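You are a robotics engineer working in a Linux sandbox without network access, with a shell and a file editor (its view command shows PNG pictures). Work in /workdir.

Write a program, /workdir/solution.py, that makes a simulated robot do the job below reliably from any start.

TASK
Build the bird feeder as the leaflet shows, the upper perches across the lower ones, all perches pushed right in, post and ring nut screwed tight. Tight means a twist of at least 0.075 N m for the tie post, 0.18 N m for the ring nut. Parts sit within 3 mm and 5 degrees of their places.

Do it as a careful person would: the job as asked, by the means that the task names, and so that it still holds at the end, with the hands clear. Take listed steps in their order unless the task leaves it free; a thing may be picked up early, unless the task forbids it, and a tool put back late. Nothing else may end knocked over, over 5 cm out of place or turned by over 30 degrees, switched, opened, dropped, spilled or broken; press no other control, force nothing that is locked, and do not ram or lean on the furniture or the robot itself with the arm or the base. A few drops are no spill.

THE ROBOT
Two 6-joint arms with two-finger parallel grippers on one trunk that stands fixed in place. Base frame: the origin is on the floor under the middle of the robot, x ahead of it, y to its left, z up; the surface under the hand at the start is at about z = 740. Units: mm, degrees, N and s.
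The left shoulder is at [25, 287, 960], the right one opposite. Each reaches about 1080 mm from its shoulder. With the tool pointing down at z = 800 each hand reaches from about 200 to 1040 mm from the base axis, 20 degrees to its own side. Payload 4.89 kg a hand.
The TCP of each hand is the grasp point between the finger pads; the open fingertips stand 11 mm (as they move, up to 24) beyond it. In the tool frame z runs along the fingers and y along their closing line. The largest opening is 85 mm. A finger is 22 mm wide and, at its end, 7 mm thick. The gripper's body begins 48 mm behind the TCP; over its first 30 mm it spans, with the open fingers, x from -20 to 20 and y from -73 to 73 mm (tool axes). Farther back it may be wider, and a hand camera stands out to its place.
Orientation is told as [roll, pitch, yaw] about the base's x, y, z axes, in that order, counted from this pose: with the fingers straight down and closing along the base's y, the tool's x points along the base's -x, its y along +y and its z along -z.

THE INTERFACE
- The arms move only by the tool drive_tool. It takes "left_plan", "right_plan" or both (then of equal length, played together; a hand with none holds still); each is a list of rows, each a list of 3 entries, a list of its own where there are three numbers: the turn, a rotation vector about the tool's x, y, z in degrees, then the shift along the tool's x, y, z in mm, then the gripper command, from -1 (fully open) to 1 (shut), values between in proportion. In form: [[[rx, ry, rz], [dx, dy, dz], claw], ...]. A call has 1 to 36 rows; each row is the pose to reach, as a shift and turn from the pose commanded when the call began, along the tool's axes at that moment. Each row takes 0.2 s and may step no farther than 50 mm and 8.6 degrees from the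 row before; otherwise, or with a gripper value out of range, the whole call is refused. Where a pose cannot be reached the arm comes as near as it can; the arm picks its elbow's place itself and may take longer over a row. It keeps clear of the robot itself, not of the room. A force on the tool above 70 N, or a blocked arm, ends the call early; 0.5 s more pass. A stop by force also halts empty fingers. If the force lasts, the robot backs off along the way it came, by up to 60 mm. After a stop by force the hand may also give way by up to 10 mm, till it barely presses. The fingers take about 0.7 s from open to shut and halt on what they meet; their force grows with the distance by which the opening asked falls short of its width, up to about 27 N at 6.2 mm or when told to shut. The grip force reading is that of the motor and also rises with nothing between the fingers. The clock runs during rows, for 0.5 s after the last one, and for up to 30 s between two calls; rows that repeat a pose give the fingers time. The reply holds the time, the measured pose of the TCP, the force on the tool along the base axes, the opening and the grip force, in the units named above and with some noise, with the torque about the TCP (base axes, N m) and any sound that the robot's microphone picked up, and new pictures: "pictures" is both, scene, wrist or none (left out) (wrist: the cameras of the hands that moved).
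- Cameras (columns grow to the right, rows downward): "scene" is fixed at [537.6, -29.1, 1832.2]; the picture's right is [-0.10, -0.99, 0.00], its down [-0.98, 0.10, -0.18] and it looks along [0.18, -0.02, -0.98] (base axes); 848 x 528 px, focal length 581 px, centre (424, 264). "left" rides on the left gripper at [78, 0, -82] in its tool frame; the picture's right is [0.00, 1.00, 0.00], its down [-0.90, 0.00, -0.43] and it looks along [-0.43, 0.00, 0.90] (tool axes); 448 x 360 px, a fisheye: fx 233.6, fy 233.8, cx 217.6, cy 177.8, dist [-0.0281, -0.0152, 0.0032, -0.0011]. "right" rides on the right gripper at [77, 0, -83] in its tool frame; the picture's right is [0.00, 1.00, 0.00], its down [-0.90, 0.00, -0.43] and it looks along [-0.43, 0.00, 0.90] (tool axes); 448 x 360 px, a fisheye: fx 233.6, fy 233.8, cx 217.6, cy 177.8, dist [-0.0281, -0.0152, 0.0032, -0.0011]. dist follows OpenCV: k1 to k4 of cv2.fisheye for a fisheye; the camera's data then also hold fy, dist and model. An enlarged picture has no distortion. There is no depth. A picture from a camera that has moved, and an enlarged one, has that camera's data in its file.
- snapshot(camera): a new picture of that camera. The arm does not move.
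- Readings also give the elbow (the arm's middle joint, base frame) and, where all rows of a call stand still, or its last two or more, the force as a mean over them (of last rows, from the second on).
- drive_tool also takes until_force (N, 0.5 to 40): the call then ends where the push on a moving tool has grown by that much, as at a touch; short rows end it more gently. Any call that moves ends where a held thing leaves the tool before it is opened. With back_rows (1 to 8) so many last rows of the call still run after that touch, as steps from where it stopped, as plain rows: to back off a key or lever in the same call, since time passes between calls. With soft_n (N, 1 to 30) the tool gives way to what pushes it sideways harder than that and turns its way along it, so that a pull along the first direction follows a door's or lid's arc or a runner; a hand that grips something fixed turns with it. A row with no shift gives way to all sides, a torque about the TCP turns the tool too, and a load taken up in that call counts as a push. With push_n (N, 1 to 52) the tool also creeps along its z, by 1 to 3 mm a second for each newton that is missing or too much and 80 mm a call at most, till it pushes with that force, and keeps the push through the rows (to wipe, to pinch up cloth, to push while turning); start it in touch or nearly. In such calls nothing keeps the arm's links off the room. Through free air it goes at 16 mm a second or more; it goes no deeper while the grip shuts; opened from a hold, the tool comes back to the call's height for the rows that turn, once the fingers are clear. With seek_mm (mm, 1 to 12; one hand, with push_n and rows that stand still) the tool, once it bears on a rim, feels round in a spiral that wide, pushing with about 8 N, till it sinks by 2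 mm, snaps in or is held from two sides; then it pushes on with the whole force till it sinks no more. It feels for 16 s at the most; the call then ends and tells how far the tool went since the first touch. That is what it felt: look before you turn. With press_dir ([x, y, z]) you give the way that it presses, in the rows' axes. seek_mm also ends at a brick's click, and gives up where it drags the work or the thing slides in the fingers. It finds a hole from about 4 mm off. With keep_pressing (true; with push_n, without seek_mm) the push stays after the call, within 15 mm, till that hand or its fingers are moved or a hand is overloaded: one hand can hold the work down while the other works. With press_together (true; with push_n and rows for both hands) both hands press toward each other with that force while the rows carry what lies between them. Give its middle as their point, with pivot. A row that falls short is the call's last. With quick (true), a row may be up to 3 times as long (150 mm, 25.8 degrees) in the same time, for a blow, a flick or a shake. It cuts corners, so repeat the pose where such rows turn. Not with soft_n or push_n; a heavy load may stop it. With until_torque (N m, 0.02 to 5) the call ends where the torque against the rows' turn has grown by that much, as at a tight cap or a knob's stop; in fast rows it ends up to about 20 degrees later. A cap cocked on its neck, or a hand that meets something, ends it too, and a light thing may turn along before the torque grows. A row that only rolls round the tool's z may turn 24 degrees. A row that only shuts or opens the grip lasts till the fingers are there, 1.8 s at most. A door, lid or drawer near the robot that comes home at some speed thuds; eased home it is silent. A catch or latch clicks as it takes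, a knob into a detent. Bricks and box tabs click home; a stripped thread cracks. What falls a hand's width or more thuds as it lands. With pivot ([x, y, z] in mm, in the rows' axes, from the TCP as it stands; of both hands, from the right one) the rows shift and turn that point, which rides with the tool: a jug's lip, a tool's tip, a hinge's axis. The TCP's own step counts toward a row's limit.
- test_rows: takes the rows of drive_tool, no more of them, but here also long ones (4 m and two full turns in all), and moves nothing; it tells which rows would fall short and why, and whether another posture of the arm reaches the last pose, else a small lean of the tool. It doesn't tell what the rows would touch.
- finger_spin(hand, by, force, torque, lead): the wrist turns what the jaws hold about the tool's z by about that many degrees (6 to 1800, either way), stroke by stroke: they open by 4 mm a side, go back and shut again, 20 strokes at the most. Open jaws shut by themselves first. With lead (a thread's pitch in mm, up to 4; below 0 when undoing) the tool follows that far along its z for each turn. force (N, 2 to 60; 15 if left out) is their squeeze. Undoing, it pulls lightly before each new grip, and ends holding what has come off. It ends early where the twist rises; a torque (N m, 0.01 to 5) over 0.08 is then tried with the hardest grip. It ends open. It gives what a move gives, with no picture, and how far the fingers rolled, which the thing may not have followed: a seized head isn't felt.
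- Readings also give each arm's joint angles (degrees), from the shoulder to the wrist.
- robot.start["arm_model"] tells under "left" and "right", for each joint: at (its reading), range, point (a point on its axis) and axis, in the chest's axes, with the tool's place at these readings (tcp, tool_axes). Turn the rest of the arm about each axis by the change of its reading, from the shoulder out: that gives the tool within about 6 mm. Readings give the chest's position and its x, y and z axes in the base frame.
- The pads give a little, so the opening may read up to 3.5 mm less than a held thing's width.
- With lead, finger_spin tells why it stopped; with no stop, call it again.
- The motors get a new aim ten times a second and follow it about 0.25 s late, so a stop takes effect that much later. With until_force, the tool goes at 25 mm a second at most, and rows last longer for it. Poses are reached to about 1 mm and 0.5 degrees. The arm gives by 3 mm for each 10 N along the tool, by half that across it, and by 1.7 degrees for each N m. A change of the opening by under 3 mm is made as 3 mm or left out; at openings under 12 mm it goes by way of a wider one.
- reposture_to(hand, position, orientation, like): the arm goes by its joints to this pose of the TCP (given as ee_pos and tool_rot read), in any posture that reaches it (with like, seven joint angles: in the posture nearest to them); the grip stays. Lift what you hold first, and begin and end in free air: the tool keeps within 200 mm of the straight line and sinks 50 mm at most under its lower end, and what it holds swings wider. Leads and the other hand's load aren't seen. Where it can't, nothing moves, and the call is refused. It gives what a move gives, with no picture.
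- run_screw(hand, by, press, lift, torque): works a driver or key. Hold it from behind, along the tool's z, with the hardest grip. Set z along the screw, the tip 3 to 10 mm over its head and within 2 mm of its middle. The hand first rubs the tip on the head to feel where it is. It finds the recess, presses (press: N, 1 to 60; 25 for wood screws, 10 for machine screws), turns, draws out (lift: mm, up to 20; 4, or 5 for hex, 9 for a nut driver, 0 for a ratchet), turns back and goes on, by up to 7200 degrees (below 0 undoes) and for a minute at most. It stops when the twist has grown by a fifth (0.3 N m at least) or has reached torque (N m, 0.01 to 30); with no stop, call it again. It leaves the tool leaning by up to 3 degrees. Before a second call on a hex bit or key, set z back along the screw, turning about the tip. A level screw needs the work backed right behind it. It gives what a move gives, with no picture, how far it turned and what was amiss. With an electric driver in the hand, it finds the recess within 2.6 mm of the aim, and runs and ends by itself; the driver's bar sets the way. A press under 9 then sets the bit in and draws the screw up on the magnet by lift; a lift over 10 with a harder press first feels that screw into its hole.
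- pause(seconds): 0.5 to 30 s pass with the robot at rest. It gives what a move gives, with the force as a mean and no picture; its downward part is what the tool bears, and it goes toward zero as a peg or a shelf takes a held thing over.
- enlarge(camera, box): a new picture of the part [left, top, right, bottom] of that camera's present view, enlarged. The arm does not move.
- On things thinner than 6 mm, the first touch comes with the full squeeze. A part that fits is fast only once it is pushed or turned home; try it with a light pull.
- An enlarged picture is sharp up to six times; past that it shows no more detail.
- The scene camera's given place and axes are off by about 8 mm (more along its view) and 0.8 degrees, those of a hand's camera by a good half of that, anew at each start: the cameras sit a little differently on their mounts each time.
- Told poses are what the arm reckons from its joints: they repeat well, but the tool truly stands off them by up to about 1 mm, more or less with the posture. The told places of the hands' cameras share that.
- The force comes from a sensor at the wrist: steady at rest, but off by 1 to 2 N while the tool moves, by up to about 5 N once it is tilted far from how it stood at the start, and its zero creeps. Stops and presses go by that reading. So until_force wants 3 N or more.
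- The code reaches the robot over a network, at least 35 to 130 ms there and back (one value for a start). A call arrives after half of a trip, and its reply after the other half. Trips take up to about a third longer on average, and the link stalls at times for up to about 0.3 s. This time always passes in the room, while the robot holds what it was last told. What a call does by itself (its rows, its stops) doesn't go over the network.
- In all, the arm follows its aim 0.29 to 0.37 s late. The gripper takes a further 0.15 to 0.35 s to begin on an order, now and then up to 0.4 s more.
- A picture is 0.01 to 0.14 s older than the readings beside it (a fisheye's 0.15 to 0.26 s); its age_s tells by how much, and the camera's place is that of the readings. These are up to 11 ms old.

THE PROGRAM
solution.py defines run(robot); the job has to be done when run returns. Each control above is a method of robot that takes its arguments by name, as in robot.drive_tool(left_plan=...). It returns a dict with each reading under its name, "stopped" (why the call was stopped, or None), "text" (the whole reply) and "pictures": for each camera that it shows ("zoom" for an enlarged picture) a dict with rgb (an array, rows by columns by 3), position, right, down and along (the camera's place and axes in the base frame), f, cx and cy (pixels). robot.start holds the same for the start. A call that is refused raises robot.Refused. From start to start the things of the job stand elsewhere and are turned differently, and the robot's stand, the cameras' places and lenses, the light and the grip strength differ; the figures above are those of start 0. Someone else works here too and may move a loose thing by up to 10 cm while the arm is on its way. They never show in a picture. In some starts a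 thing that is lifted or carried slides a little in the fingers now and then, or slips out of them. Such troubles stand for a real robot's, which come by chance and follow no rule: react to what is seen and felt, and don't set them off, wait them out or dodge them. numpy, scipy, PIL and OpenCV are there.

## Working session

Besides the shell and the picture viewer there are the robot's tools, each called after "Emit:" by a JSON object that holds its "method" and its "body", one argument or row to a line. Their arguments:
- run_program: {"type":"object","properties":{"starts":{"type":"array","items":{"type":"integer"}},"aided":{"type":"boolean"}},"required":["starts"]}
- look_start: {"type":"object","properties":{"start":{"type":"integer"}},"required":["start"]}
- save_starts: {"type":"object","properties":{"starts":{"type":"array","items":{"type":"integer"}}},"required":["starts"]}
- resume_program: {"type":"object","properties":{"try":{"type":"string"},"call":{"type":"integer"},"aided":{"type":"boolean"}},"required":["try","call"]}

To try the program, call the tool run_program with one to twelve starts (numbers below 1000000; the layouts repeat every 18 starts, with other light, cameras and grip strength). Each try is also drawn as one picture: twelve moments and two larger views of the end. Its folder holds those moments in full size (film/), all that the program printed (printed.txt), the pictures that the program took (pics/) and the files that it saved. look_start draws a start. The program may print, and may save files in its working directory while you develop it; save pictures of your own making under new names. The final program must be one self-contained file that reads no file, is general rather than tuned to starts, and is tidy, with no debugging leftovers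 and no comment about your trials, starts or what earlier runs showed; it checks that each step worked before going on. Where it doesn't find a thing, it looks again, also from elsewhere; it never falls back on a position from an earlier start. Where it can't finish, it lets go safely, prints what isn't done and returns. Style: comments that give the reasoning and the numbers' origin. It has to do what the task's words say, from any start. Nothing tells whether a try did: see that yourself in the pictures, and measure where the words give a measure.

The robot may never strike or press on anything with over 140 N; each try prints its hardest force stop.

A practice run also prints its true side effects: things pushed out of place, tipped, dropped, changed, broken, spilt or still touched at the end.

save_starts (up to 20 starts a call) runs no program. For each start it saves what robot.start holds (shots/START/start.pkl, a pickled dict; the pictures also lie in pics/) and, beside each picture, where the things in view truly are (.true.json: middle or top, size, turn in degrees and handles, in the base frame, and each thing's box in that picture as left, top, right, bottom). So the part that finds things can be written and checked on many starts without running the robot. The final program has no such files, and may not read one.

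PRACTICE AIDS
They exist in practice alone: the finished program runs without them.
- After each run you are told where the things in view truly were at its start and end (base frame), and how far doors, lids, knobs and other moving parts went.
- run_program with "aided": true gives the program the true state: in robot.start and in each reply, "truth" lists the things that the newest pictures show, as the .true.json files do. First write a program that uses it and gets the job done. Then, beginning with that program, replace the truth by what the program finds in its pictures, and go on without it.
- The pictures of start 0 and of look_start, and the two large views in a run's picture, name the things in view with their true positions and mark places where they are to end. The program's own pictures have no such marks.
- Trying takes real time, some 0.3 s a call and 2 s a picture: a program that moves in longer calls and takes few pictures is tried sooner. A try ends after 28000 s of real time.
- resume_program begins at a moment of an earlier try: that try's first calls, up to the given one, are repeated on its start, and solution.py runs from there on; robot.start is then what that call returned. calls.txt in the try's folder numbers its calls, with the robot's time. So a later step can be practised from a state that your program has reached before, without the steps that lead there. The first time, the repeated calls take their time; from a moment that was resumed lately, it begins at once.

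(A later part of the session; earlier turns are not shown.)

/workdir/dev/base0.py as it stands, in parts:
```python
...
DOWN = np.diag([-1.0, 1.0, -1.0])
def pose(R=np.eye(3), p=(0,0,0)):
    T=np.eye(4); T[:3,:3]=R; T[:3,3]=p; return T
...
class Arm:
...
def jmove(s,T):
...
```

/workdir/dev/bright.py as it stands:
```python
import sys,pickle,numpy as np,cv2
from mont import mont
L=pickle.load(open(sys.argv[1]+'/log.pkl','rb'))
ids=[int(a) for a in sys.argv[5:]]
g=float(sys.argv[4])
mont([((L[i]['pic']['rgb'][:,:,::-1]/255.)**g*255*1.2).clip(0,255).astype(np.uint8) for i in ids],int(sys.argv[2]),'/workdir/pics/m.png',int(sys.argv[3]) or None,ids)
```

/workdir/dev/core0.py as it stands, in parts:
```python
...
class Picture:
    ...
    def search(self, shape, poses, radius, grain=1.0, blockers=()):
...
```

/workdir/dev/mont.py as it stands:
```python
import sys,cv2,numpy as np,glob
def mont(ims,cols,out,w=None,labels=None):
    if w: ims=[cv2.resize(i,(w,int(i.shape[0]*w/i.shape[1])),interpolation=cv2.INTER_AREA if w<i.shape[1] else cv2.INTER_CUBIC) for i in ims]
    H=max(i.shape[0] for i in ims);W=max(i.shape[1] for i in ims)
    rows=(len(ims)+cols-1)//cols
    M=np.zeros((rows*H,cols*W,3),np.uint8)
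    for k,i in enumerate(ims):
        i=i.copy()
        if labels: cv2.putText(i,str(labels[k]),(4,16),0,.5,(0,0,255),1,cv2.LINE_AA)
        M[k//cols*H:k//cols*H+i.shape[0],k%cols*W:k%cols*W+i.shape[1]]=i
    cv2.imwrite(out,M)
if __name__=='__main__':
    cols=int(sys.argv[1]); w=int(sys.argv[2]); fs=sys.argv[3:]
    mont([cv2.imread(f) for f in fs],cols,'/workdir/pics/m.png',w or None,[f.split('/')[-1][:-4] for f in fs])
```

View /workdir/pics/room.png

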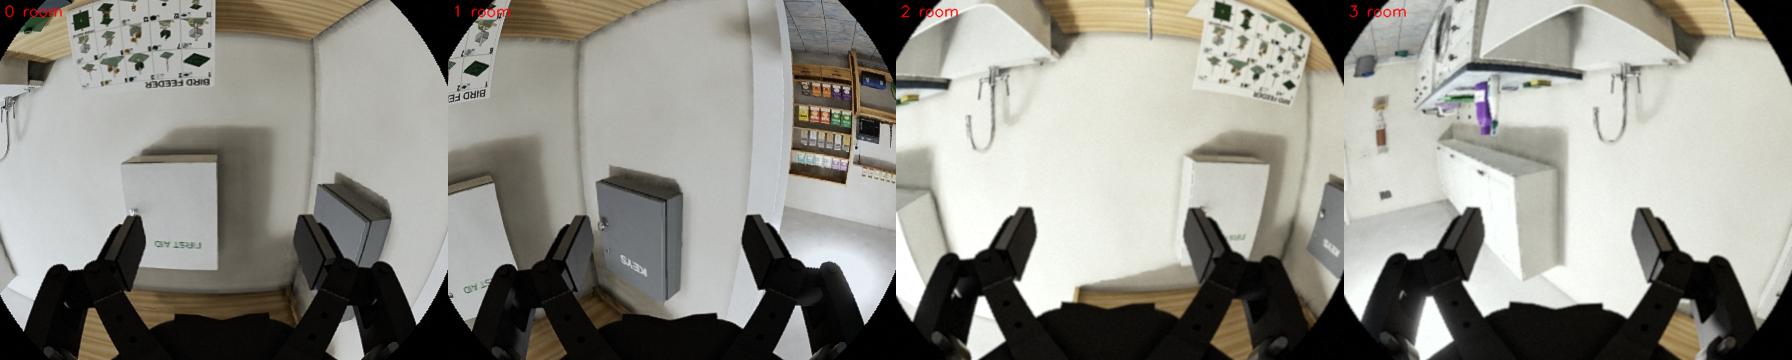

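View /workdir/pics/m.png

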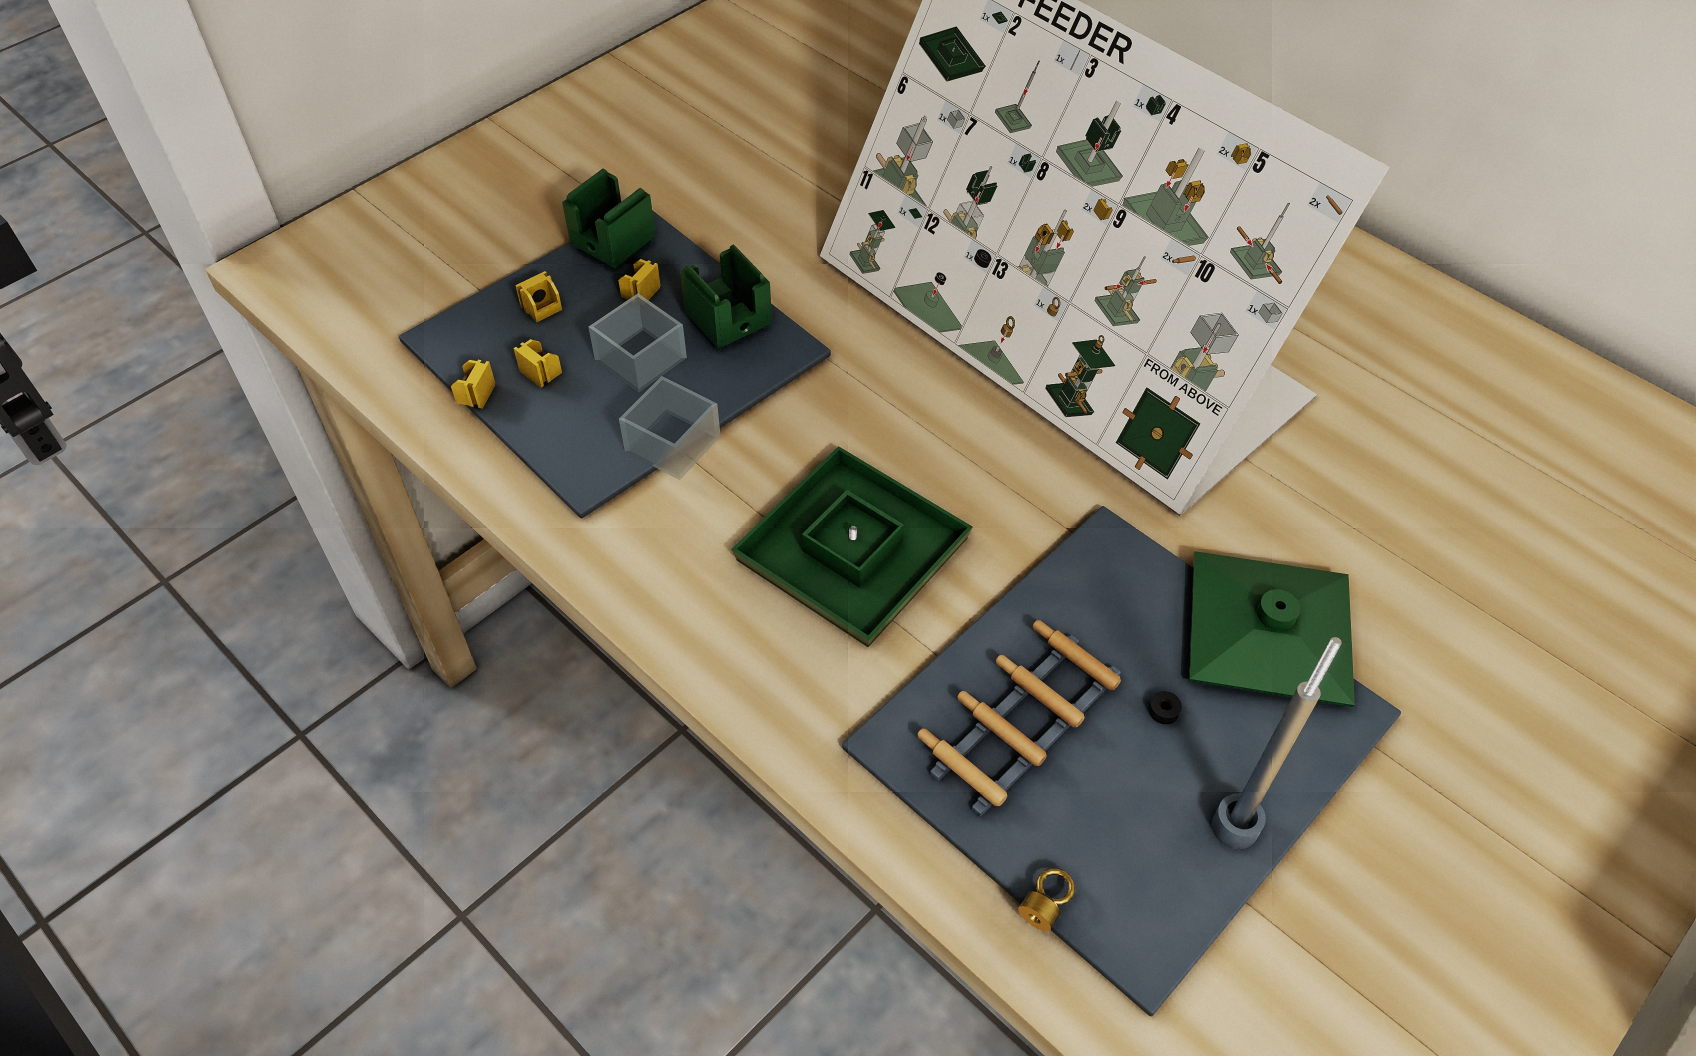

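```bash
cd /workdir; cat > dev/e5.py <<'E'
def run(robot):
    L=Arm(robot,'left'); R=Arm(robot,'right')
    import io,contextlib
    with contextlib.redirect_stdout(io.StringIO()):
        for A,s in((L,1),(R,-1)):
            A.jmove(pose(DOWN,[350,400*s,980]))
    out=dict(full=robot.snapshot(camera='scene')['pictures']['scene'],tiles={})
    for i in range(4):
        for j in range(4):
            r=robot.enlarge(camera='scene',box=[212*i,132*j,212*i+212,132*j+132]); out['tiles'][i,j]=r['pictures']['zoom']
    pickle.dump(out,open('tiles.pkl','wb'))
E
cat dev/base0.py dev/e5.py > solution.py; df -h /workdir | tail -1
```

```text
/dev/vda        252G  1.7G   80G   2% /
```

Emit:
{"method": "run_program", "body": {
  "starts": [18,19,20,21,22,23,24,25,26,27,28,29]
}}

```text
start 18: the program ran to its end; ended at 6 s after 19 calls; force stops 0; side effects: none; picture: runs/009_start18/film.png
truly, at the start (base frame, mm): seed dish middle [792.0, 3.0, 754.0], turned -99.0 degrees; port collar middle [874.0, 362.0, 781.0], turned 66.0 degrees; feeding port middle [783.0, 351.0, 763.0], turned 136.0 degrees; perch middle [661.0, -253.0, 762.0], turned -85.0 degrees; feeding port middle [680.0, 87.0, 754.0], turned 24.0 degrees; perch middle [703.0, -249.0, 762.0], turned -85.0 degrees; seed tube middle [772.0, 281.0, 769.0], turned 72.0 degrees; port collar middle [881.0, 211.0, 781.0], turned -30.0 degrees; feeding port middle [700.0, 375.0, 763.0], turned 79.0 degrees; perch middle [745.0, -245.0, 762.0], turned -85.0 degrees; feeding port middle [715.0, 118.0, 752.0], turned 38.0 degrees; perch middle [787.0, -241.0, 762.0], turned -85.0 degrees; seed tube middle [754.0, 194.0, 769.0], turned -92.0 degrees; feeder roof middle [940.0, -343.0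, 765.0], turned 176.0 degrees; rain washer middle [766.0, -360.0, 753.0], turned -103.0 degrees; tie post middle [776.0, -402.0, 866.0], turned -85.0 degrees
truly, at the end (base frame, mm): seed dish middle [792.0, 3.0, 754.0], turned -99.0 degrees; port collar middle [874.0, 362.0, 781.0], turned 66.0 degrees; feeding port middle [783.0, 351.0, 763.0], turned 136.0 degrees; perch middle [661.0, -253.0, 762.0], turned -85.0 degrees; feeding port middle [680.0, 87.0, 754.0], turned 24.0 degrees; perch middle [703.0, -249.0, 762.0], turned -85.0 degrees; seed tube middle [772.0, 281.0, 769.0], turned 72.0 degrees; port collar middle [881.0, 211.0, 781.0], turned -30.0 degrees; feeding port middle [700.0, 375.0, 763.0], turned 79.0 degrees; perch middle [745.0, -245.0, 762.0], turned -85.0 degrees; feeding port middle [715.0, 118.0, 752.0], turned 38.0 degrees; perch middle [787.0, -241.0, 762.0], turned -85.0 degrees; seed tube middle [754.0, 194.0, 769.0], turned -92.0 degrees; feeder roof middle [940.0, -343.0, 765.0], turned 176.0 degrees; rain washer middle [766.0, -360.0, 753.0], turned -103.0 degrees; tie post middle [776.0, -402.0, 866.0], turned -85.0 degrees

start 19: the program ran to its end; ended at 6 s after 19 calls; force stops 0; side effects: none; picture: runs/009_start19/film.png
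truly, at the start (base frame, mm): seed dish middle [840.0, 73.0, 754.0], turned -106.0 degrees; port collar middle [913.0, 413.0, 781.0], turned 11.0 degrees; feeding port middle [730.0, 230.0, 763.0], turned 174.0 degrees; perch middle [720.0, -168.0, 762.0], turned -90.0 degrees; feeding port middle [691.0, 357.0, 763.0], turned -174.0 degrees; perch middle [762.0, -168.0, 762.0], turned -90.0 degrees; seed tube middle [754.0, 339.0, 769.0], turned 15.0 degrees; port collar middle [1007.0, 316.0, 772.0], turned 3.0 degrees; feeding port middle [781.0, 443.0, 763.0], turned 22.0 degrees; perch middle [804.0, -168.0, 762.0], turned -90.0 degrees; feeding port middle [857.0, 255.0, 763.0], turned 50.0 degrees; perch middle [846.0, -168.0, 762.0], turned -90.0 degrees; seed tube middle [787.0, 220.0, 769.0], turned -176.0 degrees; feeder roof middle [993.0, -260.0, 765.0], turned -21.0 degrees; rain washer middle [859.0, -352.0, 753.0], turned 176.0 degrees; tie post middle [820.0, -328.0, 866.0], turned -90.0 degrees
truly, at the end (base frame, mm): seed dish middle [840.0, 73.0, 754.0], turned -106.0 degrees; port collar middle [913.0, 413.0, 781.0], turned 11.0 degrees; feeding port middle [730.0, 230.0, 763.0], turned 174.0 degrees; perch middle [720.0, -168.0, 762.0], turned -90.0 degrees; feeding port middle [691.0, 357.0, 763.0], turned -174.0 degrees; perch middle [762.0, -168.0, 762.0], turned -90.0 degrees; seed tube middle [754.0, 339.0, 769.0], turned 15.0 degrees; port collar middle [1007.0, 316.0, 772.0], turned 3.0 degrees; feeding port middle [781.0, 443.0, 763.0], turned 22.0 degrees; perch middle [804.0, -168.0, 762.0], turned -90.0 degrees; feeding port middle [857.0, 255.0, 763.0], turned 50.0 degrees; perch middle [846.0, -168.0, 762.0], turned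 -90.0 degrees; seed tube middle [787.0, 220.0, 769.0], turned -176.0 degrees; feeder roof middle [993.0, -260.0, 765.0], turned -21.0 degrees; rain washer middle [859.0, -352.0, 753.0], turned 176.0 degrees; tie post middle [820.0, -328.0, 866.0], turned -90.0 degrees

start 20: the program ran to its end; ended at 7 s after 19 calls; force stops 0; side effects: none; picture: runs/009_start20/film.png
truly, at the start (base frame, mm): seed dish middle [777.0, -8.0, 754.0], turned -57.0 degrees; port collar middle [889.0, 382.0, 781.0], turned 89.0 degrees; feeding port middle [826.0, 309.0, 763.0], turned 51.0 degrees; perch middle [670.0, -218.0, 762.0], turned -90.0 degrees; feeding port middle [666.0, 387.0, 763.0], turned -159.0 degrees; perch middle [712.0, -218.0, 762.0], turned -90.0 degrees; seed tube middle [764.0, 288.0, 769.0], turned 102.0 degrees; port collar middle [900.0, 287.0, 781.0], turned 37.0 degrees; feeding port middle [671.0, 232.0, 763.0], turned 92.0 degrees; perch middle [754.0, -218.0, 762.0], turned -90.0 degrees; feeding port middle [711.0, 173.0, 763.0], turned -174.0 degrees; perch middle [796.0, -218.0, 762.0], turned -90.0 degrees; seed tube middle [818.0, 184.0, 769.0], turned -64.0 degrees; feeder roof middle [884.0, -348.0, 767.0], turned -104.0 degrees; rain washer middle [636.0, -322.0, 753.0], turned -115.0 degrees; tie post middle [770.0, -378.0, 866.0], turned -90.0 degrees
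truly, at the end (base frame, mm): seed dish middle [777.0, -8.0, 754.0], turned -57.0 degrees; port collar middle [889.0, 382.0, 781.0], turned 89.0 degrees; feeding port middle [826.0, 309.0, 763.0], turned 51.0 degrees; perch middle [670.0, -218.0, 762.0], turned -90.0 degrees; feeding port middle [666.0, 387.0, 763.0], turned -159.0 degrees; perch middle [712.0, -218.0, 762.0], turned -90.0 degrees; seed tube middle [764.0, 288.0, 769.0], turned 102.0 degrees; port collar middle [900.0, 287.0, 781.0], turned 37.0 degrees; feeding port middle [671.0, 232.0, 763.0], turned 92.0 degrees; perch middle [754.0, -218.0, 762.0], turned -90.0 degrees; feeding port middle [711.0, 173.0, 763.0], turned -174.0 degrees; perch middle [796.0, -218.0, 762.0], turned -90.0 degrees; seed tube middle [818.0, 184.0, 769.0], turned -64.0 degrees; feeder roof middle [884.0, -348.0, 767.0], turned -104.0 degrees; rain washer middle [636.0, -322.0, 753.0], turned -115.0 degrees; tie post middle [770.0, -378.0, 866.0], turned -90.0 degrees

start 21: the program ran to its end; ended at 6 s after 19 calls; force stops 0; side effects: none; picture: runs/009_start21/film.png
truly, at the start (base frame, mm): seed dish middle [805.0, 1.0, 754.0], turned -91.0 degrees; port collar middle [926.0, 395.0, 776.0], turned 50.0 degrees; feeding port middle [686.0, 369.0, 763.0], turned -108.0 degrees; perch middle [667.0, -194.0, 762.0], turned -84.0 degrees; feeding port middle [755.0, 207.0, 763.0], turned -26.0 degrees; perch middle [709.0, -190.0, 762.0], turned -84.0 degrees; seed tube middle [744.0, 306.0, 769.0], turned -94.0 degrees; port collar middle [932.0, 210.0, 777.0], turned -13.0 degrees; feeding port middle [642.0, 290.0, 763.0], turned 81.0 degrees; perch middle [751.0, -185.0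, 762.0], turned -84.0 degrees; feeding port middle [671.0, 410.0, 763.0], turned 92.0 degrees; perch middle [793.0, -181.0, 762.0], turned -84.0 degrees; seed tube middle [662.0, 127.0, 760.0], turned -171.0 degrees; feeder roof middle [911.0, -270.0, 767.0], turned -160.0 degrees; rain washer middle [717.0, -332.0, 753.0], turned 76.0 degrees; tie post middle [784.0, -342.0, 866.0], turned -84.0 degrees
truly, at the end (base frame, mm): seed dish middle [805.0, 1.0, 754.0], turned -91.0 degrees; port collar middle [926.0, 395.0, 776.0], turned 50.0 degrees; feeding port middle [686.0, 369.0, 763.0], turned -108.0 degrees; perch middle [667.0, -194.0, 762.0], turned -84.0 degrees; feeding port middle [755.0, 207.0, 763.0], turned -26.0 degrees; perch middle [709.0, -190.0, 762.0], turned -84.0 degrees; seed tube middle [744.0, 306.0, 769.0], turned -94.0 degrees; port collar middle [932.0, 210.0, 777.0], turned -13.0 degrees; feeding port middle [642.0, 290.0, 763.0], turned 81.0 degrees; perch middle [751.0, -185.0, 762.0], turned -84.0 degrees; feeding port middle [671.0, 410.0, 763.0], turned 92.0 degrees; perch middle [793.0, -181.0, 762.0], turned -84.0 degrees; seed tube middle [662.0, 127.0, 760.0], turned -171.0 degrees; feeder roof middle [911.0, -270.0, 767.0], turned -160.0 degrees; rain washer middle [717.0, -332.0, 753.0], turned 76.0 degrees; tie post middle [784.0, -342.0, 866.0], turned -84.0 degrees

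start 22: the program ran to its end; ended at 6 s after 19 calls; force stops 0; side effects: none; picture: runs/009_start22/film.png
truly, at the start (base frame, mm): seed dish middle [791.0, 7.0, 754.0], turned -73.0 degrees; port collar middle [956.0, 430.0, 772.0], turned 99.0 degrees; feeding port middle [789.0, 361.0, 763.0], turned 67.0 degrees; perch middle [663.0, -172.0, 762.0], turned -90.0 degrees; feeding port middle [652.0, 308.0, 763.0], turned -135.0 degrees; perch middle [705.0, -172.0, 762.0], turned -90.0 degrees; seed tube middle [759.0, 432.0, 769.0], turned -145.0 degrees; port collar middle [922.0, 254.0, 778.0], turned -179.0 degrees; feeding port middle [681.0, 253.0, 763.0], turned -61.0 degrees; perch middle [747.0, -172.0, 762.0], turned -90.0 degrees; feeding port middle [828.0, 270.0, 763.0], turned -114.0 degrees; perch middle [789.0, -173.0, 762.0], turned -90.0 degrees; seed tube middle [755.0, 242.0, 769.0], turned 21.0 degrees; feeder roof middle [916.0, -293.0, 767.0], turned -173.0 degrees; rain washer middle [662.0, -346.0, 753.0], turned -77.0 degrees; tie post middle [762.0, -332.0, 866.0], turned -90.0 degrees
truly, at the end (base frame, mm): seed dish middle [791.0, 7.0, 754.0], turned -73.0 degrees; port collar middle [956.0, 430.0, 772.0], turned 99.0 degrees; feeding port middle [789.0, 361.0, 763.0], turned 67.0 degrees; perch middle [663.0, -172.0, 762.0], turned -90.0 degrees; feeding port middle [652.0, 308.0, 763.0], turned -135.0 degrees; perch middle [705.0, -172.0, 762.0], turned -90.0 degrees; seed tube middle [759.0, 432.0, 769.0], turned -145.0 degrees; port collar middle [922.0, 254.0, 778.0], turned -179.0 degrees; feeding port middle [681.0, 253.0, 763.0], turned -61.0 degrees; perch middle [747.0, -172.0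, 762.0], turned -90.0 degrees; feeding port middle [828.0, 270.0, 763.0], turned -114.0 degrees; perch middle [789.0, -173.0, 762.0], turned -90.0 degrees; seed tube middle [755.0, 242.0, 769.0], turned 21.0 degrees; feeder roof middle [916.0, -293.0, 767.0], turned -173.0 degrees; rain washer middle [662.0, -346.0, 753.0], turned -77.0 degrees; tie post middle [762.0, -332.0, 866.0], turned -90.0 degrees

start 23: the program ran to its end; ended at 6 s after 19 calls; force stops 0; side effects: none; picture: runs/009_start23/film.png
truly, at the start (base frame, mm): seed dish middle [795.0, -15.0, 754.0], turned -114.0 degrees; port collar middle [839.0, 302.0, 781.0], turned 157.0 degrees; feeding port middle [647.0, 288.0, 763.0], turned -6.0 degrees; perch middle [670.0, -218.0, 762.0], turned -90.0 degrees; feeding port middle [764.0, 382.0, 763.0], turned -33.0 degrees; perch middle [712.0, -218.0, 762.0], turned -90.0 degrees; seed tube middle [672.0, 388.0, 769.0], turned -18.0 degrees; port collar middle [879.0, 168.0, 781.0], turned 40.0 degrees; feeding port middle [705.0, 209.0, 763.0], turned 27.0 degrees; perch middle [754.0, -218.0, 762.0], turned -90.0 degrees; feeding port middle [776.0, 178.0, 763.0], turned 24.0 degrees; perch middle [796.0, -218.0, 762.0], turned -90.0 degrees; seed tube middle [658.0, 87.0, 760.0], turned 176.0 degrees; feeder roof middle [911.0, -324.0, 767.0], turned -33.0 degrees; rain washer middle [709.0, -296.0, 753.0], turned 81.0 degrees; tie post middle [770.0, -378.0, 866.0], turned -90.0 degrees
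truly, at the end (base frame, mm): seed dish middle [795.0, -15.0, 754.0], turned -114.0 degrees; port collar middle [839.0, 302.0, 781.0], turned 157.0 degrees; feeding port middle [647.0, 288.0, 763.0], turned -6.0 degrees; perch middle [670.0, -218.0, 762.0], turned -90.0 degrees; feeding port middle [764.0, 382.0, 763.0], turned -33.0 degrees; perch middle [712.0, -218.0, 762.0], turned -90.0 degrees; seed tube middle [672.0, 388.0, 769.0], turned -18.0 degrees; port collar middle [879.0, 168.0, 781.0], turned 40.0 degrees; feeding port middle [705.0, 209.0, 763.0], turned 27.0 degrees; perch middle [754.0, -218.0, 762.0], turned -90.0 degrees; feeding port middle [776.0, 178.0, 763.0], turned 24.0 degrees; perch middle [796.0, -218.0, 762.0], turned -90.0 degrees; seed tube middle [658.0, 87.0, 760.0], turned 176.0 degrees; feeder roof middle [911.0, -324.0, 767.0], turned -33.0 degrees; rain washer middle [709.0, -296.0, 753.0], turned 81.0 degrees; tie post middle [770.0, -378.0, 866.0], turned -90.0 degrees

start 24: the program ran to its end; ended at 7 s after 19 calls; force stops 0; side effects: none; picture: runs/009_start24/film.png
truly, at the start (base frame, mm): seed dish middle [874.0, -126.0, 754.0], turned -97.0 degrees; port collar middle [910.0, 232.0, 781.0], turned -67.0 degrees; feeding port middle [761.0, 290.0, 763.0], turned -128.0 degrees; perch middle [721.0, -337.0, 762.0], turned -87.0 degrees; feeding port middle [844.0, 19.0, 754.0], turned -100.0 degrees; perch middle [763.0, -334.0, 762.0], turned -87.0 degrees; seed tube middle [801.0, 154.0, 769.0], turned -156.0 degrees; port collar middle [963.0, 59.0, 776.0], turned 79.0 degrees; feeding port middle [833.0, 271.0, 763.0], turned 22.0 degrees; perch middle [805.0, -332.0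, 762.0], turned -87.0 degrees; feeding port middle [699.0, 214.0, 763.0], turned -114.0 degrees; perch middle [847.0, -330.0, 762.0], turned -87.0 degrees; seed tube middle [703.0, 64.0, 769.0], turned -132.0 degrees; feeder roof middle [983.0, -424.0, 767.0], turned -16.0 degrees; rain washer middle [788.0, -478.0, 753.0], turned 112.0 degrees; tie post middle [830.0, -490.0, 866.0], turned -87.0 degrees
truly, at the end (base frame, mm): seed dish middle [874.0, -126.0, 754.0], turned -97.0 degrees; port collar middle [910.0, 232.0, 781.0], turned -67.0 degrees; feeding port middle [761.0, 290.0, 763.0], turned -128.0 degrees; perch middle [721.0, -337.0, 762.0], turned -87.0 degrees; feeding port middle [844.0, 19.0, 754.0], turned -100.0 degrees; perch middle [763.0, -334.0, 762.0], turned -87.0 degrees; seed tube middle [801.0, 154.0, 769.0], turned -156.0 degrees; port collar middle [963.0, 59.0, 776.0], turned 79.0 degrees; feeding port middle [833.0, 271.0, 763.0], turned 22.0 degrees; perch middle [805.0, -332.0, 762.0], turned -87.0 degrees; feeding port middle [699.0, 214.0, 763.0], turned -114.0 degrees; perch middle [847.0, -330.0, 762.0], turned -87.0 degrees; seed tube middle [703.0, 64.0, 769.0], turned -132.0 degrees; feeder roof middle [983.0, -424.0, 767.0], turned -16.0 degrees; rain washer middle [788.0, -478.0, 753.0], turned 112.0 degrees; tie post middle [830.0, -490.0, 866.0], turned -87.0 degrees

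start 25: the program ran to its end; ended at 6 s after 19 calls; force stops 0; side effects: none; picture: runs/009_start25/film.png
truly, at the start (base frame, mm): seed dish middle [841.0, -91.0, 754.0], turned -119.0 degrees; port collar middle [904.0, 322.0, 781.0], turned -173.0 degrees; feeding port middle [871.0, 264.0, 763.0], turned 92.0 degrees; perch middle [697.0, -295.0, 762.0], turned -91.0 degrees; feeding port middle [708.0, 223.0, 763.0], turned -26.0 degrees; perch middle [739.0, -296.0, 762.0], turned -91.0 degrees; seed tube middle [791.0, 282.0, 769.0], turned -122.0 degrees; port collar middle [944.0, 163.0, 781.0], turned -36.0 degrees; feeding port middle [693.0, 33.0, 754.0], turned 33.0 degrees; perch middle [781.0, -297.0, 762.0], turned -91.0 degrees; feeding port middle [829.0, 89.0, 763.0], turned 177.0 degrees; perch middle [823.0, -297.0, 762.0], turned -91.0 degrees; seed tube middle [729.0, 130.0, 769.0], turned -170.0 degrees; feeder roof middle [1056.0, -351.0, 758.0], turned 13.0 degrees; rain washer middle [831.0, -402.0, 753.0], turned 10.0 degrees; tie post middle [794.0, -456.0, 866.0], turned -91.0 degrees
truly, at the end (base frame, mm): seed dish middle [841.0, -91.0, 754.0], turned -119.0 degrees; port collar middle [904.0, 322.0, 781.0], turned -173.0 degrees; feeding port middle [871.0, 264.0, 763.0], turned 92.0 degrees; perch middle [697.0, -295.0, 762.0], turned -91.0 degrees; feeding port middle [708.0, 223.0, 763.0], turned -26.0 degrees; perch middle [739.0, -296.0, 762.0], turned -91.0 degrees; seed tube middle [791.0, 282.0, 769.0], turned -122.0 degrees; port collar middle [944.0, 163.0, 781.0], turned -36.0 degrees; feeding port middle [693.0, 33.0, 754.0], turned 33.0 degrees; perch middle [781.0, -297.0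, 762.0], turned -91.0 degrees; feeding port middle [829.0, 89.0, 763.0], turned 177.0 degrees; perch middle [823.0, -297.0, 762.0], turned -91.0 degrees; seed tube middle [729.0, 130.0, 769.0], turned -170.0 degrees; feeder roof middle [1056.0, -351.0, 758.0], turned 13.0 degrees; rain washer middle [831.0, -402.0, 753.0], turned 10.0 degrees; tie post middle [794.0, -456.0, 866.0], turned -91.0 degrees

start 26: the program ran to its end; ended at 5 s after 19 calls; force stops 0; side effects: none; picture: runs/009_start26/film.png
truly, at the start (base frame, mm): seed dish middle [763.0, -71.0, 754.0], turned -89.0 degrees; port collar middle [886.0, 324.0, 776.0], turned -106.0 degrees; feeding port middle [644.0, 179.0, 763.0], turned -133.0 degrees; perch middle [682.0, -268.0, 762.0], turned -94.0 degrees; feeding port middle [750.0, 338.0, 763.0], turned -77.0 degrees; perch middle [724.0, -271.0, 762.0], turned -94.0 degrees; seed tube middle [716.0, 98.0, 769.0], turned 74.0 degrees; port collar middle [867.0, 239.0, 781.0], turned -164.0 degrees; feeding port middle [797.0, 103.0, 763.0], turned -180.0 degrees; perch middle [766.0, -273.0, 762.0], turned -94.0 degrees; feeding port middle [799.0, 177.0, 763.0], turned -14.0 degrees; perch middle [808.0, -276.0, 762.0], turned -94.0 degrees; seed tube middle [673.0, 245.0, 769.0], turned 5.0 degrees; feeder roof middle [960.0, -379.0, 763.0], turned -69.0 degrees; rain washer middle [673.0, -455.0, 753.0], turned -40.0 degrees; tie post middle [771.0, -434.0, 866.0], turned -94.0 degrees
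truly, at the end (base frame, mm): seed dish middle [763.0, -71.0, 754.0], turned -89.0 degrees; port collar middle [886.0, 324.0, 776.0], turned -106.0 degrees; feeding port middle [644.0, 179.0, 763.0], turned -133.0 degrees; perch middle [682.0, -268.0, 762.0], turned -94.0 degrees; feeding port middle [750.0, 338.0, 763.0], turned -77.0 degrees; perch middle [724.0, -271.0, 762.0], turned -94.0 degrees; seed tube middle [716.0, 98.0, 769.0], turned 74.0 degrees; port collar middle [867.0, 239.0, 781.0], turned -164.0 degrees; feeding port middle [797.0, 103.0, 763.0], turned -180.0 degrees; perch middle [766.0, -273.0, 762.0], turned -94.0 degrees; feeding port middle [799.0, 177.0, 763.0], turned -14.0 degrees; perch middle [808.0, -276.0, 762.0], turned -94.0 degrees; seed tube middle [673.0, 245.0, 769.0], turned 5.0 degrees; feeder roof middle [960.0, -379.0, 763.0], turned -69.0 degrees; rain washer middle [673.0, -455.0, 753.0], turned -40.0 degrees; tie post middle [771.0, -434.0, 866.0], turned -94.0 degrees

start 27: the program ran to its end; ended at 6 s after 19 calls; force stops 0; side effects: none; picture: runs/009_start27/film.png
truly, at the start (base frame, mm): seed dish middle [854.0, 10.0, 754.0], turned -118.0 degrees; port collar middle [962.0, 358.0, 781.0], turned -90.0 degrees; feeding port middle [757.0, 395.0, 763.0], turned 144.0 degrees; perch middle [779.0, -212.0, 762.0], turned -92.0 degrees; feeding port middle [759.0, 194.0, 763.0], turned -17.0 degrees; perch middle [821.0, -214.0, 762.0], turned -92.0 degrees; seed tube middle [745.0, 318.0, 769.0], turned -99.0 degrees; port collar middle [1011.0, 142.0, 776.0], turned 51.0 degrees; feeding port middle [919.0, 274.0, 763.0], turned 47.0 degrees; perch middle [863.0, -215.0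, 762.0], turned -92.0 degrees; feeding port middle [798.0, 110.0, 755.0], turned 14.0 degrees; perch middle [905.0, -216.0, 762.0], turned -92.0 degrees; seed tube middle [866.0, 348.0, 769.0], turned -110.0 degrees; feeder roof middle [1006.0, -330.0, 767.0], turned 81.0 degrees; rain washer middle [765.0, -296.0, 753.0], turned -154.0 degrees; tie post middle [875.0, -375.0, 866.0], turned -92.0 degrees
truly, at the end (base frame, mm): seed dish middle [854.0, 10.0, 754.0], turned -118.0 degrees; port collar middle [962.0, 358.0, 781.0], turned -90.0 degrees; feeding port middle [757.0, 395.0, 763.0], turned 144.0 degrees; perch middle [779.0, -212.0, 762.0], turned -92.0 degrees; feeding port middle [759.0, 194.0, 763.0], turned -17.0 degrees; perch middle [821.0, -214.0, 762.0], turned -92.0 degrees; seed tube middle [745.0, 318.0, 769.0], turned -99.0 degrees; port collar middle [1011.0, 142.0, 776.0], turned 51.0 degrees; feeding port middle [919.0, 274.0, 763.0], turned 47.0 degrees; perch middle [863.0, -215.0, 762.0], turned -92.0 degrees; feeding port middle [798.0, 110.0, 755.0], turned 14.0 degrees; perch middle [905.0, -216.0, 762.0], turned -92.0 degrees; seed tube middle [866.0, 348.0, 769.0], turned -110.0 degrees; feeder roof middle [1006.0, -330.0, 767.0], turned 81.0 degrees; rain washer middle [765.0, -296.0, 753.0], turned -154.0 degrees; tie post middle [875.0, -375.0, 866.0], turned -92.0 degrees

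start 28: the program ran to its end; ended at 7 s after 19 calls; force stops 0; side effects: none; picture: runs/009_start28/film.png
truly, at the start (base frame, mm): seed dish middle [818.0, -130.0, 754.0], turned -53.0 degrees; port collar middle [895.0, 174.0, 781.0], turned 74.0 degrees; feeding port middle [694.0, 82.0, 763.0], turned -6.0 degrees; perch middle [726.0, -340.0, 762.0], turned -87.0 degrees; feeding port middle [736.0, 154.0, 763.0], turned 146.0 degrees; perch middle [768.0, -338.0, 762.0], turned -87.0 degrees; seed tube middle [808.0, 295.0, 769.0], turned 32.0 degrees; port collar middle [958.0, 21.0, 776.0], turned 177.0 degrees; feeding port middle [796.0, 186.0, 763.0], turned 46.0 degrees; perch middle [810.0, -336.0, 762.0], turned -87.0 degrees; feeding port middle [720.0, 7.0, 752.0], turned 74.0 degrees; perch middle [852.0, -334.0, 762.0], turned -87.0 degrees; seed tube middle [805.0, 32.0, 768.0], turned -46.0 degrees; feeder roof middle [929.0, -452.0, 767.0], turned -87.0 degrees; rain washer middle [759.0, -430.0, 753.0], turned -140.0 degrees; tie post middle [833.0, -495.0, 866.0], turned -87.0 degrees
truly, at the end (base frame, mm): seed dish middle [818.0, -130.0, 754.0], turned -53.0 degrees; port collar middle [895.0, 174.0, 781.0], turned 74.0 degrees; feeding port middle [694.0, 82.0, 763.0], turned -6.0 degrees; perch middle [726.0, -340.0, 762.0], turned -87.0 degrees; feeding port middle [736.0, 154.0, 763.0], turned 146.0 degrees; perch middle [768.0, -338.0, 762.0], turned -87.0 degrees; seed tube middle [808.0, 295.0, 769.0], turned 32.0 degrees; port collar middle [958.0, 21.0, 776.0], turned 177.0 degrees; feeding port middle [796.0, 186.0, 763.0], turned 46.0 degrees; perch middle [810.0, -336.0, 762.0],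 turned -87.0 degrees; feeding port middle [720.0, 7.0, 752.0], turned 74.0 degrees; perch middle [852.0, -334.0, 762.0], turned -87.0 degrees; seed tube middle [805.0, 32.0, 768.0], turned -46.0 degrees; feeder roof middle [929.0, -452.0, 767.0], turned -87.0 degrees; rain washer middle [759.0, -430.0, 753.0], turned -140.0 degrees; tie post middle [833.0, -495.0, 866.0], turned -87.0 degrees

start 29: the program ran to its end; ended at 7 s after 19 calls; force stops 0; side effects: none; picture: runs/009_start29/film.png
truly, at the start (base frame, mm): seed dish middle [870.0, 24.0, 754.0], turned -112.0 degrees; port collar middle [983.0, 361.0, 776.0], turned -111.0 degrees; feeding port middle [690.0, 348.0, 763.0], turned -166.0 degrees; perch middle [718.0, -219.0, 762.0], turned -92.0 degrees; feeding port middle [815.0, 394.0, 763.0], turned 58.0 degrees; perch middle [760.0, -221.0, 762.0], turned -92.0 degrees; seed tube middle [859.0, 216.0, 769.0], turned -118.0 degrees; port collar middle [951.0, 251.0, 776.0], turned 83.0 degrees; feeding port middle [749.0, 309.0, 763.0], turned 173.0 degrees; perch middle [802.0, -223.0, 762.0], turned -92.0 degrees; feeding port middle [701.0, 87.0, 754.0], turned 149.0 degrees; perch middle [844.0, -225.0, 762.0], turned -92.0 degrees; seed tube middle [766.0, 215.0, 769.0], turned 129.0 degrees; feeder roof middle [1034.0, -327.0, 759.0], turned -65.0 degrees; rain washer middle [827.0, -323.0, 753.0], turned 20.0 degrees; tie post middle [811.0, -383.0, 866.0], turned -92.0 degrees
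truly, at the end (base frame, mm): seed dish middle [870.0, 24.0, 754.0], turned -112.0 degrees; port collar middle [983.0, 361.0, 776.0], turned -111.0 degrees; feeding port middle [690.0, 348.0, 763.0], turned -166.0 degrees; perch middle [718.0, -219.0, 762.0], turned -92.0 degrees; feeding port middle [815.0, 394.0, 763.0], turned 58.0 degrees; perch middle [760.0, -221.0, 762.0], turned -92.0 degrees; seed tube middle [859.0, 216.0, 769.0], turned -118.0 degrees; port collar middle [951.0, 251.0, 776.0], turned 83.0 degrees; feeding port middle [749.0, 309.0, 763.0], turned 173.0 degrees; perch middle [802.0, -223.0, 762.0], turned -92.0 degrees; feeding port middle [701.0, 87.0, 754.0], turned 149.0 degrees; perch middle [844.0, -225.0, 762.0], turned -92.0 degrees; seed tube middle [766.0, 215.0, 769.0], turned 129.0 degrees; feeder roof middle [1034.0, -327.0, 759.0], turned -65.0 degrees; rain washer middle [827.0, -323.0, 753.0], turned 20.0 degrees; tie post middle [811.0, -383.0, 866.0], turned -92.0 degrees
```

Emit:
{"method": "run_program", "body": {
  "starts": [31,32,33,34,35]
}}

```text
start 31: the program ran to its end; ended at 7 s after 19 calls; force stops 0; side effects: none; picture: runs/010_start31/film.png
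truly, at the start (base frame, mm): seed dish middle [819.0, 5.0, 754.0], turned -86.0 degrees; port collar middle [884.0, 382.0, 781.0], turned 40.0 degrees; feeding port middle [658.0, 373.0, 763.0], turned -177.0 degrees; perch middle [680.0, -221.0, 762.0], turned -94.0 degrees; feeding port middle [818.0, 344.0, 763.0], turned -158.0 degrees; perch middle [722.0, -224.0, 762.0], turned -94.0 degrees; seed tube middle [748.0, 396.0, 769.0], turned -98.0 degrees; port collar middle [914.0, 192.0, 776.0], turned 59.0 degrees; feeding port middle [647.0, 221.0, 763.0], turned -10.0 degrees; perch middle [764.0, -227.0, 762.0], turned -94.0 degrees; feeding port middle [673.0, 86.0, 754.0], turned -67.0 degrees; perch middle [806.0, -229.0, 762.0], turned -94.0 degrees; seed tube middle [728.0, 313.0, 769.0], turned 11.0 degrees; feeder roof middle [895.0, -349.0, 767.0], turned 3.0 degrees; rain washer middle [706.0, -292.0, 753.0], turned -147.0 degrees; tie post middle [770.0, -387.0, 866.0], turned -94.0 degrees
truly, at the end (base frame, mm): seed dish middle [819.0, 5.0, 754.0], turned -86.0 degrees; port collar middle [884.0, 382.0, 781.0], turned 40.0 degrees; feeding port middle [658.0, 373.0, 763.0], turned -177.0 degrees; perch middle [680.0, -221.0, 762.0], turned -94.0 degrees; feeding port middle [818.0, 344.0, 763.0], turned -158.0 degrees; perch middle [722.0, -224.0, 762.0], turned -94.0 degrees; seed tube middle [748.0, 396.0, 769.0], turned -98.0 degrees; port collar middle [914.0, 192.0, 776.0], turned 59.0 degrees; feeding port middle [647.0, 221.0, 763.0], turned -10.0 degrees; perch middle [764.0, -227.0, 762.0], turned -94.0 degrees; feeding port middle [673.0, 86.0, 754.0], turned -67.0 degrees; perch middle [806.0, -229.0, 762.0], turned -94.0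 degrees; seed tube middle [728.0, 313.0, 769.0], turned 11.0 degrees; feeder roof middle [895.0, -349.0, 767.0], turned 3.0 degrees; rain washer middle [706.0, -292.0, 753.0], turned -147.0 degrees; tie post middle [770.0, -387.0, 866.0], turned -94.0 degrees

start 32: the program ran to its end; ended at 7 s after 19 calls; force stops 0; side effects: none; picture: runs/010_start32/film.png
truly, at the start (base frame, mm): seed dish middle [903.0, 119.0, 754.0], turned -104.0 degrees; port collar middle [978.0, 445.0, 781.0], turned -17.0 degrees; feeding port middle [818.0, 391.0, 763.0], turned 119.0 degrees; perch middle [777.0, -119.0, 762.0], turned -90.0 degrees; feeding port middle [773.0, 405.0, 763.0], turned 180.0 degrees; perch middle [819.0, -119.0, 762.0], turned -90.0 degrees; seed tube middle [870.0, 485.0, 769.0], turned -138.0 degrees; port collar middle [980.0, 342.0, 781.0], turned 163.0 degrees; feeding port middle [778.0, 219.0, 754.0], turned -102.0 degrees; perch middle [861.0, -119.0, 762.0], turned -90.0 degrees; feeding port middle [924.0, 242.0, 763.0], turned -105.0 degrees; perch middle [903.0, -119.0, 762.0], turned -90.0 degrees; seed tube middle [836.0, 295.0, 769.0], turned -143.0 degrees; feeder roof middle [1004.0, -224.0, 767.0], turned -58.0 degrees; rain washer middle [840.0, -268.0, 753.0], turned -50.0 degrees; tie post middle [877.0, -279.0, 866.0], turned -90.0 degrees
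truly, at the end (base frame, mm): seed dish middle [903.0, 119.0, 754.0], turned -104.0 degrees; port collar middle [978.0, 445.0, 781.0], turned -17.0 degrees; feeding port middle [818.0, 391.0, 763.0], turned 119.0 degrees; perch middle [777.0, -119.0, 762.0], turned -90.0 degrees; feeding port middle [773.0, 405.0, 763.0], turned 180.0 degrees; perch middle [819.0, -119.0, 762.0], turned -90.0 degrees; seed tube middle [870.0, 485.0, 769.0], turned -138.0 degrees; port collar middle [980.0, 342.0, 781.0], turned 163.0 degrees; feeding port middle [778.0, 219.0, 754.0], turned -102.0 degrees; perch middle [861.0, -119.0, 762.0], turned -90.0 degrees; feeding port middle [924.0, 242.0, 763.0], turned -105.0 degrees; perch middle [903.0, -119.0, 762.0], turned -90.0 degrees; seed tube middle [836.0, 295.0, 769.0], turned -143.0 degrees; feeder roof middle [1004.0, -224.0, 767.0], turned -58.0 degrees; rain washer middle [840.0, -268.0, 753.0], turned -50.0 degrees; tie post middle [877.0, -279.0, 866.0], turned -90.0 degrees

start 33: the program ran to its end; ended at 7 s after 19 calls; force stops 0; side effects: none; picture: runs/010_start33/film.png
truly, at the start (base frame, mm): seed dish middle [782.0, 47.0, 754.0], turned -98.0 degrees; port collar middle [928.0, 407.0, 778.0], turned -10.0 degrees; feeding port middle [704.0, 408.0, 763.0], turned 57.0 degrees; perch middle [682.0, -180.0, 762.0], turned -92.0 degrees; feeding port middle [821.0, 447.0, 763.0], turned 26.0 degrees; perch middle [724.0, -181.0, 762.0], turned -92.0 degrees; seed tube middle [770.0, 325.0, 769.0], turned 115.0 degrees; port collar middle [899.0, 305.0, 781.0], turned 124.0 degrees; feeding port middle [705.0, 255.0, 763.0], turned -82.0 degrees; perch middle [766.0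, -183.0, 762.0], turned -92.0 degrees; feeding port middle [806.0, 185.0, 763.0], turned -42.0 degrees; perch middle [808.0, -184.0, 762.0], turned -92.0 degrees; seed tube middle [662.0, 170.0, 765.0], turned 86.0 degrees; feeder roof middle [963.0, -297.0, 763.0], turned -144.0 degrees; rain washer middle [724.0, -327.0, 753.0], turned 166.0 degrees; tie post middle [776.0, -343.0, 866.0], turned -92.0 degrees
truly, at the end (base frame, mm): seed dish middle [782.0, 47.0, 754.0], turned -98.0 degrees; port collar middle [928.0, 407.0, 778.0], turned -10.0 degrees; feeding port middle [704.0, 408.0, 763.0], turned 57.0 degrees; perch middle [682.0, -180.0, 762.0], turned -92.0 degrees; feeding port middle [821.0, 447.0, 763.0], turned 26.0 degrees; perch middle [724.0, -181.0, 762.0], turned -92.0 degrees; seed tube middle [770.0, 325.0, 769.0], turned 115.0 degrees; port collar middle [899.0, 305.0, 781.0], turned 124.0 degrees; feeding port middle [705.0, 255.0, 763.0], turned -82.0 degrees; perch middle [766.0, -183.0, 762.0], turned -92.0 degrees; feeding port middle [806.0, 185.0, 763.0], turned -42.0 degrees; perch middle [808.0, -184.0, 762.0], turned -92.0 degrees; seed tube middle [662.0, 170.0, 765.0], turned 86.0 degrees; feeder roof middle [963.0, -297.0, 763.0], turned -144.0 degrees; rain washer middle [724.0, -327.0, 753.0], turned 166.0 degrees; tie post middle [776.0, -343.0, 866.0], turned -92.0 degrees

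start 34: the program ran to its end; ended at 7 s after 19 calls; force stops 0; side effects: none; picture: runs/010_start34/film.png
truly, at the start (base frame, mm): seed dish middle [821.0, 45.0, 754.0], turned -115.0 degrees; port collar middle [860.0, 407.0, 781.0], turned -90.0 degrees; feeding port middle [676.0, 342.0, 763.0], turned -67.0 degrees; perch middle [660.0, -177.0, 762.0], turned -89.0 degrees; feeding port middle [805.0, 177.0, 760.0], turned -134.0 degrees; perch middle [702.0, -176.0, 762.0], turned -89.0 degrees; seed tube middle [765.0, 408.0, 769.0], turned 89.0 degrees; port collar middle [875.0, 332.0, 781.0], turned 101.0 degrees; feeding port middle [669.0, 432.0, 763.0], turned 127.0 degrees; perch middle [744.0, -176.0, 762.0], turned -89.0 degrees; feeding port middle [696.0, 188.0, 763.0], turned -112.0 degrees; perch middle [786.0, -175.0, 762.0], turned -89.0 degrees; seed tube middle [690.0, 248.0, 769.0], turned -91.0 degrees; feeder roof middle [860.0, -295.0, 767.0], turned -89.0 degrees; rain washer middle [768.0, -277.0, 753.0], turned 94.0 degrees; tie post middle [763.0, -335.0, 866.0], turned -89.0 degrees
truly, at the end (base frame, mm): seed dish middle [821.0, 45.0, 754.0], turned -115.0 degrees; port collar middle [860.0, 407.0, 781.0], turned -90.0 degrees; feeding port middle [676.0, 342.0, 763.0], turned -67.0 degrees; perch middle [660.0, -177.0, 762.0], turned -89.0 degrees; feeding port middle [805.0, 177.0, 760.0], turned -134.0 degrees; perch middle [702.0, -176.0, 762.0], turned -89.0 degrees; seed tube middle [765.0, 408.0, 769.0], turned 89.0 degrees; port collar middle [875.0, 332.0, 781.0], turned 101.0 degrees; feeding port middle [669.0, 432.0, 763.0], turned 127.0 degrees; perch middle [744.0, -176.0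, 762.0], turned -89.0 degrees; feeding port middle [696.0, 188.0, 763.0], turned -112.0 degrees; perch middle [786.0, -175.0, 762.0], turned -89.0 degrees; seed tube middle [690.0, 248.0, 769.0], turned -91.0 degrees; feeder roof middle [860.0, -295.0, 767.0], turned -89.0 degrees; rain washer middle [768.0, -277.0, 753.0], turned 94.0 degrees; tie post middle [763.0, -335.0, 866.0], turned -89.0 degrees

start 35: the program ran to its end; ended at 7 s after 19 calls; force stops 0; side effects: none; picture: runs/010_start35/film.png
truly, at the start (base frame, mm): seed dish middle [814.0, -134.0, 754.0], turned -71.0 degrees; port collar middle [1029.0, 258.0, 772.0], turned 126.0 degrees; feeding port middle [664.0, 244.0, 763.0], turned -80.0 degrees; perch middle [672.0, -328.0, 762.0], turned -91.0 degrees; feeding port middle [711.0, 216.0, 763.0], turned -168.0 degrees; perch middle [714.0, -328.0, 762.0], turned -91.0 degrees; seed tube middle [769.0, 295.0, 769.0], turned -136.0 degrees; port collar middle [899.0, 149.0, 781.0], turned 8.0 degrees; feeding port middle [674.0, 294.0, 763.0], turned 45.0 degrees; perch middle [756.0, -329.0, 762.0], turned -91.0 degrees; feeding port middle [675.0, -14.0, 754.0], turned 95.0 degrees; perch middle [798.0, -329.0, 762.0], turned -91.0 degrees; seed tube middle [802.0, 57.0, 769.0], turned -60.0 degrees; feeder roof middle [957.0, -406.0, 763.0], turned 8.0 degrees; rain washer middle [792.0, -405.0, 753.0], turned 47.0 degrees; tie post middle [770.0, -488.0, 866.0], turned -91.0 degrees
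truly, at the end (base frame, mm): seed dish middle [814.0, -134.0, 754.0], turned -71.0 degrees; port collar middle [1029.0, 258.0, 772.0], turned 126.0 degrees; feeding port middle [664.0, 244.0, 763.0], turned -80.0 degrees; perch middle [672.0, -328.0, 762.0], turned -91.0 degrees; feeding port middle [711.0, 216.0, 763.0], turned -168.0 degrees; perch middle [714.0, -328.0, 762.0], turned -91.0 degrees; seed tube middle [769.0, 295.0, 769.0], turned -136.0 degrees; port collar middle [899.0, 149.0, 781.0], turned 8.0 degrees; feeding port middle [674.0, 294.0, 763.0], turned 45.0 degrees; perch middle [756.0, -329.0, 762.0], turned -91.0 degrees; feeding port middle [675.0, -14.0, 754.0], turned 95.0 degrees; perch middle [798.0, -329.0, 762.0], turned -91.0 degrees; seed tube middle [802.0, 57.0, 769.0], turned -60.0 degrees; feeder roof middle [957.0, -406.0, 763.0], turned 8.0 degrees; rain washer middle [792.0, -405.0, 753.0], turned 47.0 degrees; tie post middle [770.0, -488.0, 866.0], turned -91.0 degrees
```

```bash
cd /workdir; ls runs
```

```text
002_start0
003_start0
004_start0
005_start0
006_start0
007_start0
008_start12
009_start18
009_start19
009_start20
009_start21
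009_start22
009_start23
009_start24
009_start25
009_start26
009_start27
009_start28
009_start29
010_start31
010_start32
010_start33
010_start34
010_start35
```

```bash
cd /workdir; mkdir -p data src; python3 - <<'E'
import pickle,glob,numpy as np,re
for f in glob.glob('runs/0*/tiles.pkl'):
    n=int(re.search(r'start(\d+)',f)[1]); d=pickle.load(open(f,'rb'))
    M=np.zeros((2112,3392,3),np.uint8)
    for (i,j),p in d['tiles'].items(): M[528*j:528*j+528,848*i:848*i+848]=p['rgb']
    m=dict(d['tiles'][0,0]); m['rgb']=M
    pickle.dump(dict(full=d['full'],mosaic=m),open(f'data/scene{n%18}.pkl','wb'))
E
rm runs/0*/tiles.pkl; rm -rf runs/009_*/pics runs/010_*/pics; cd dev; python3 bright.py ../runs/006_start0 4 448 0.6 0 1 2 3 4 13 11 17
```

```text
(no output)
```

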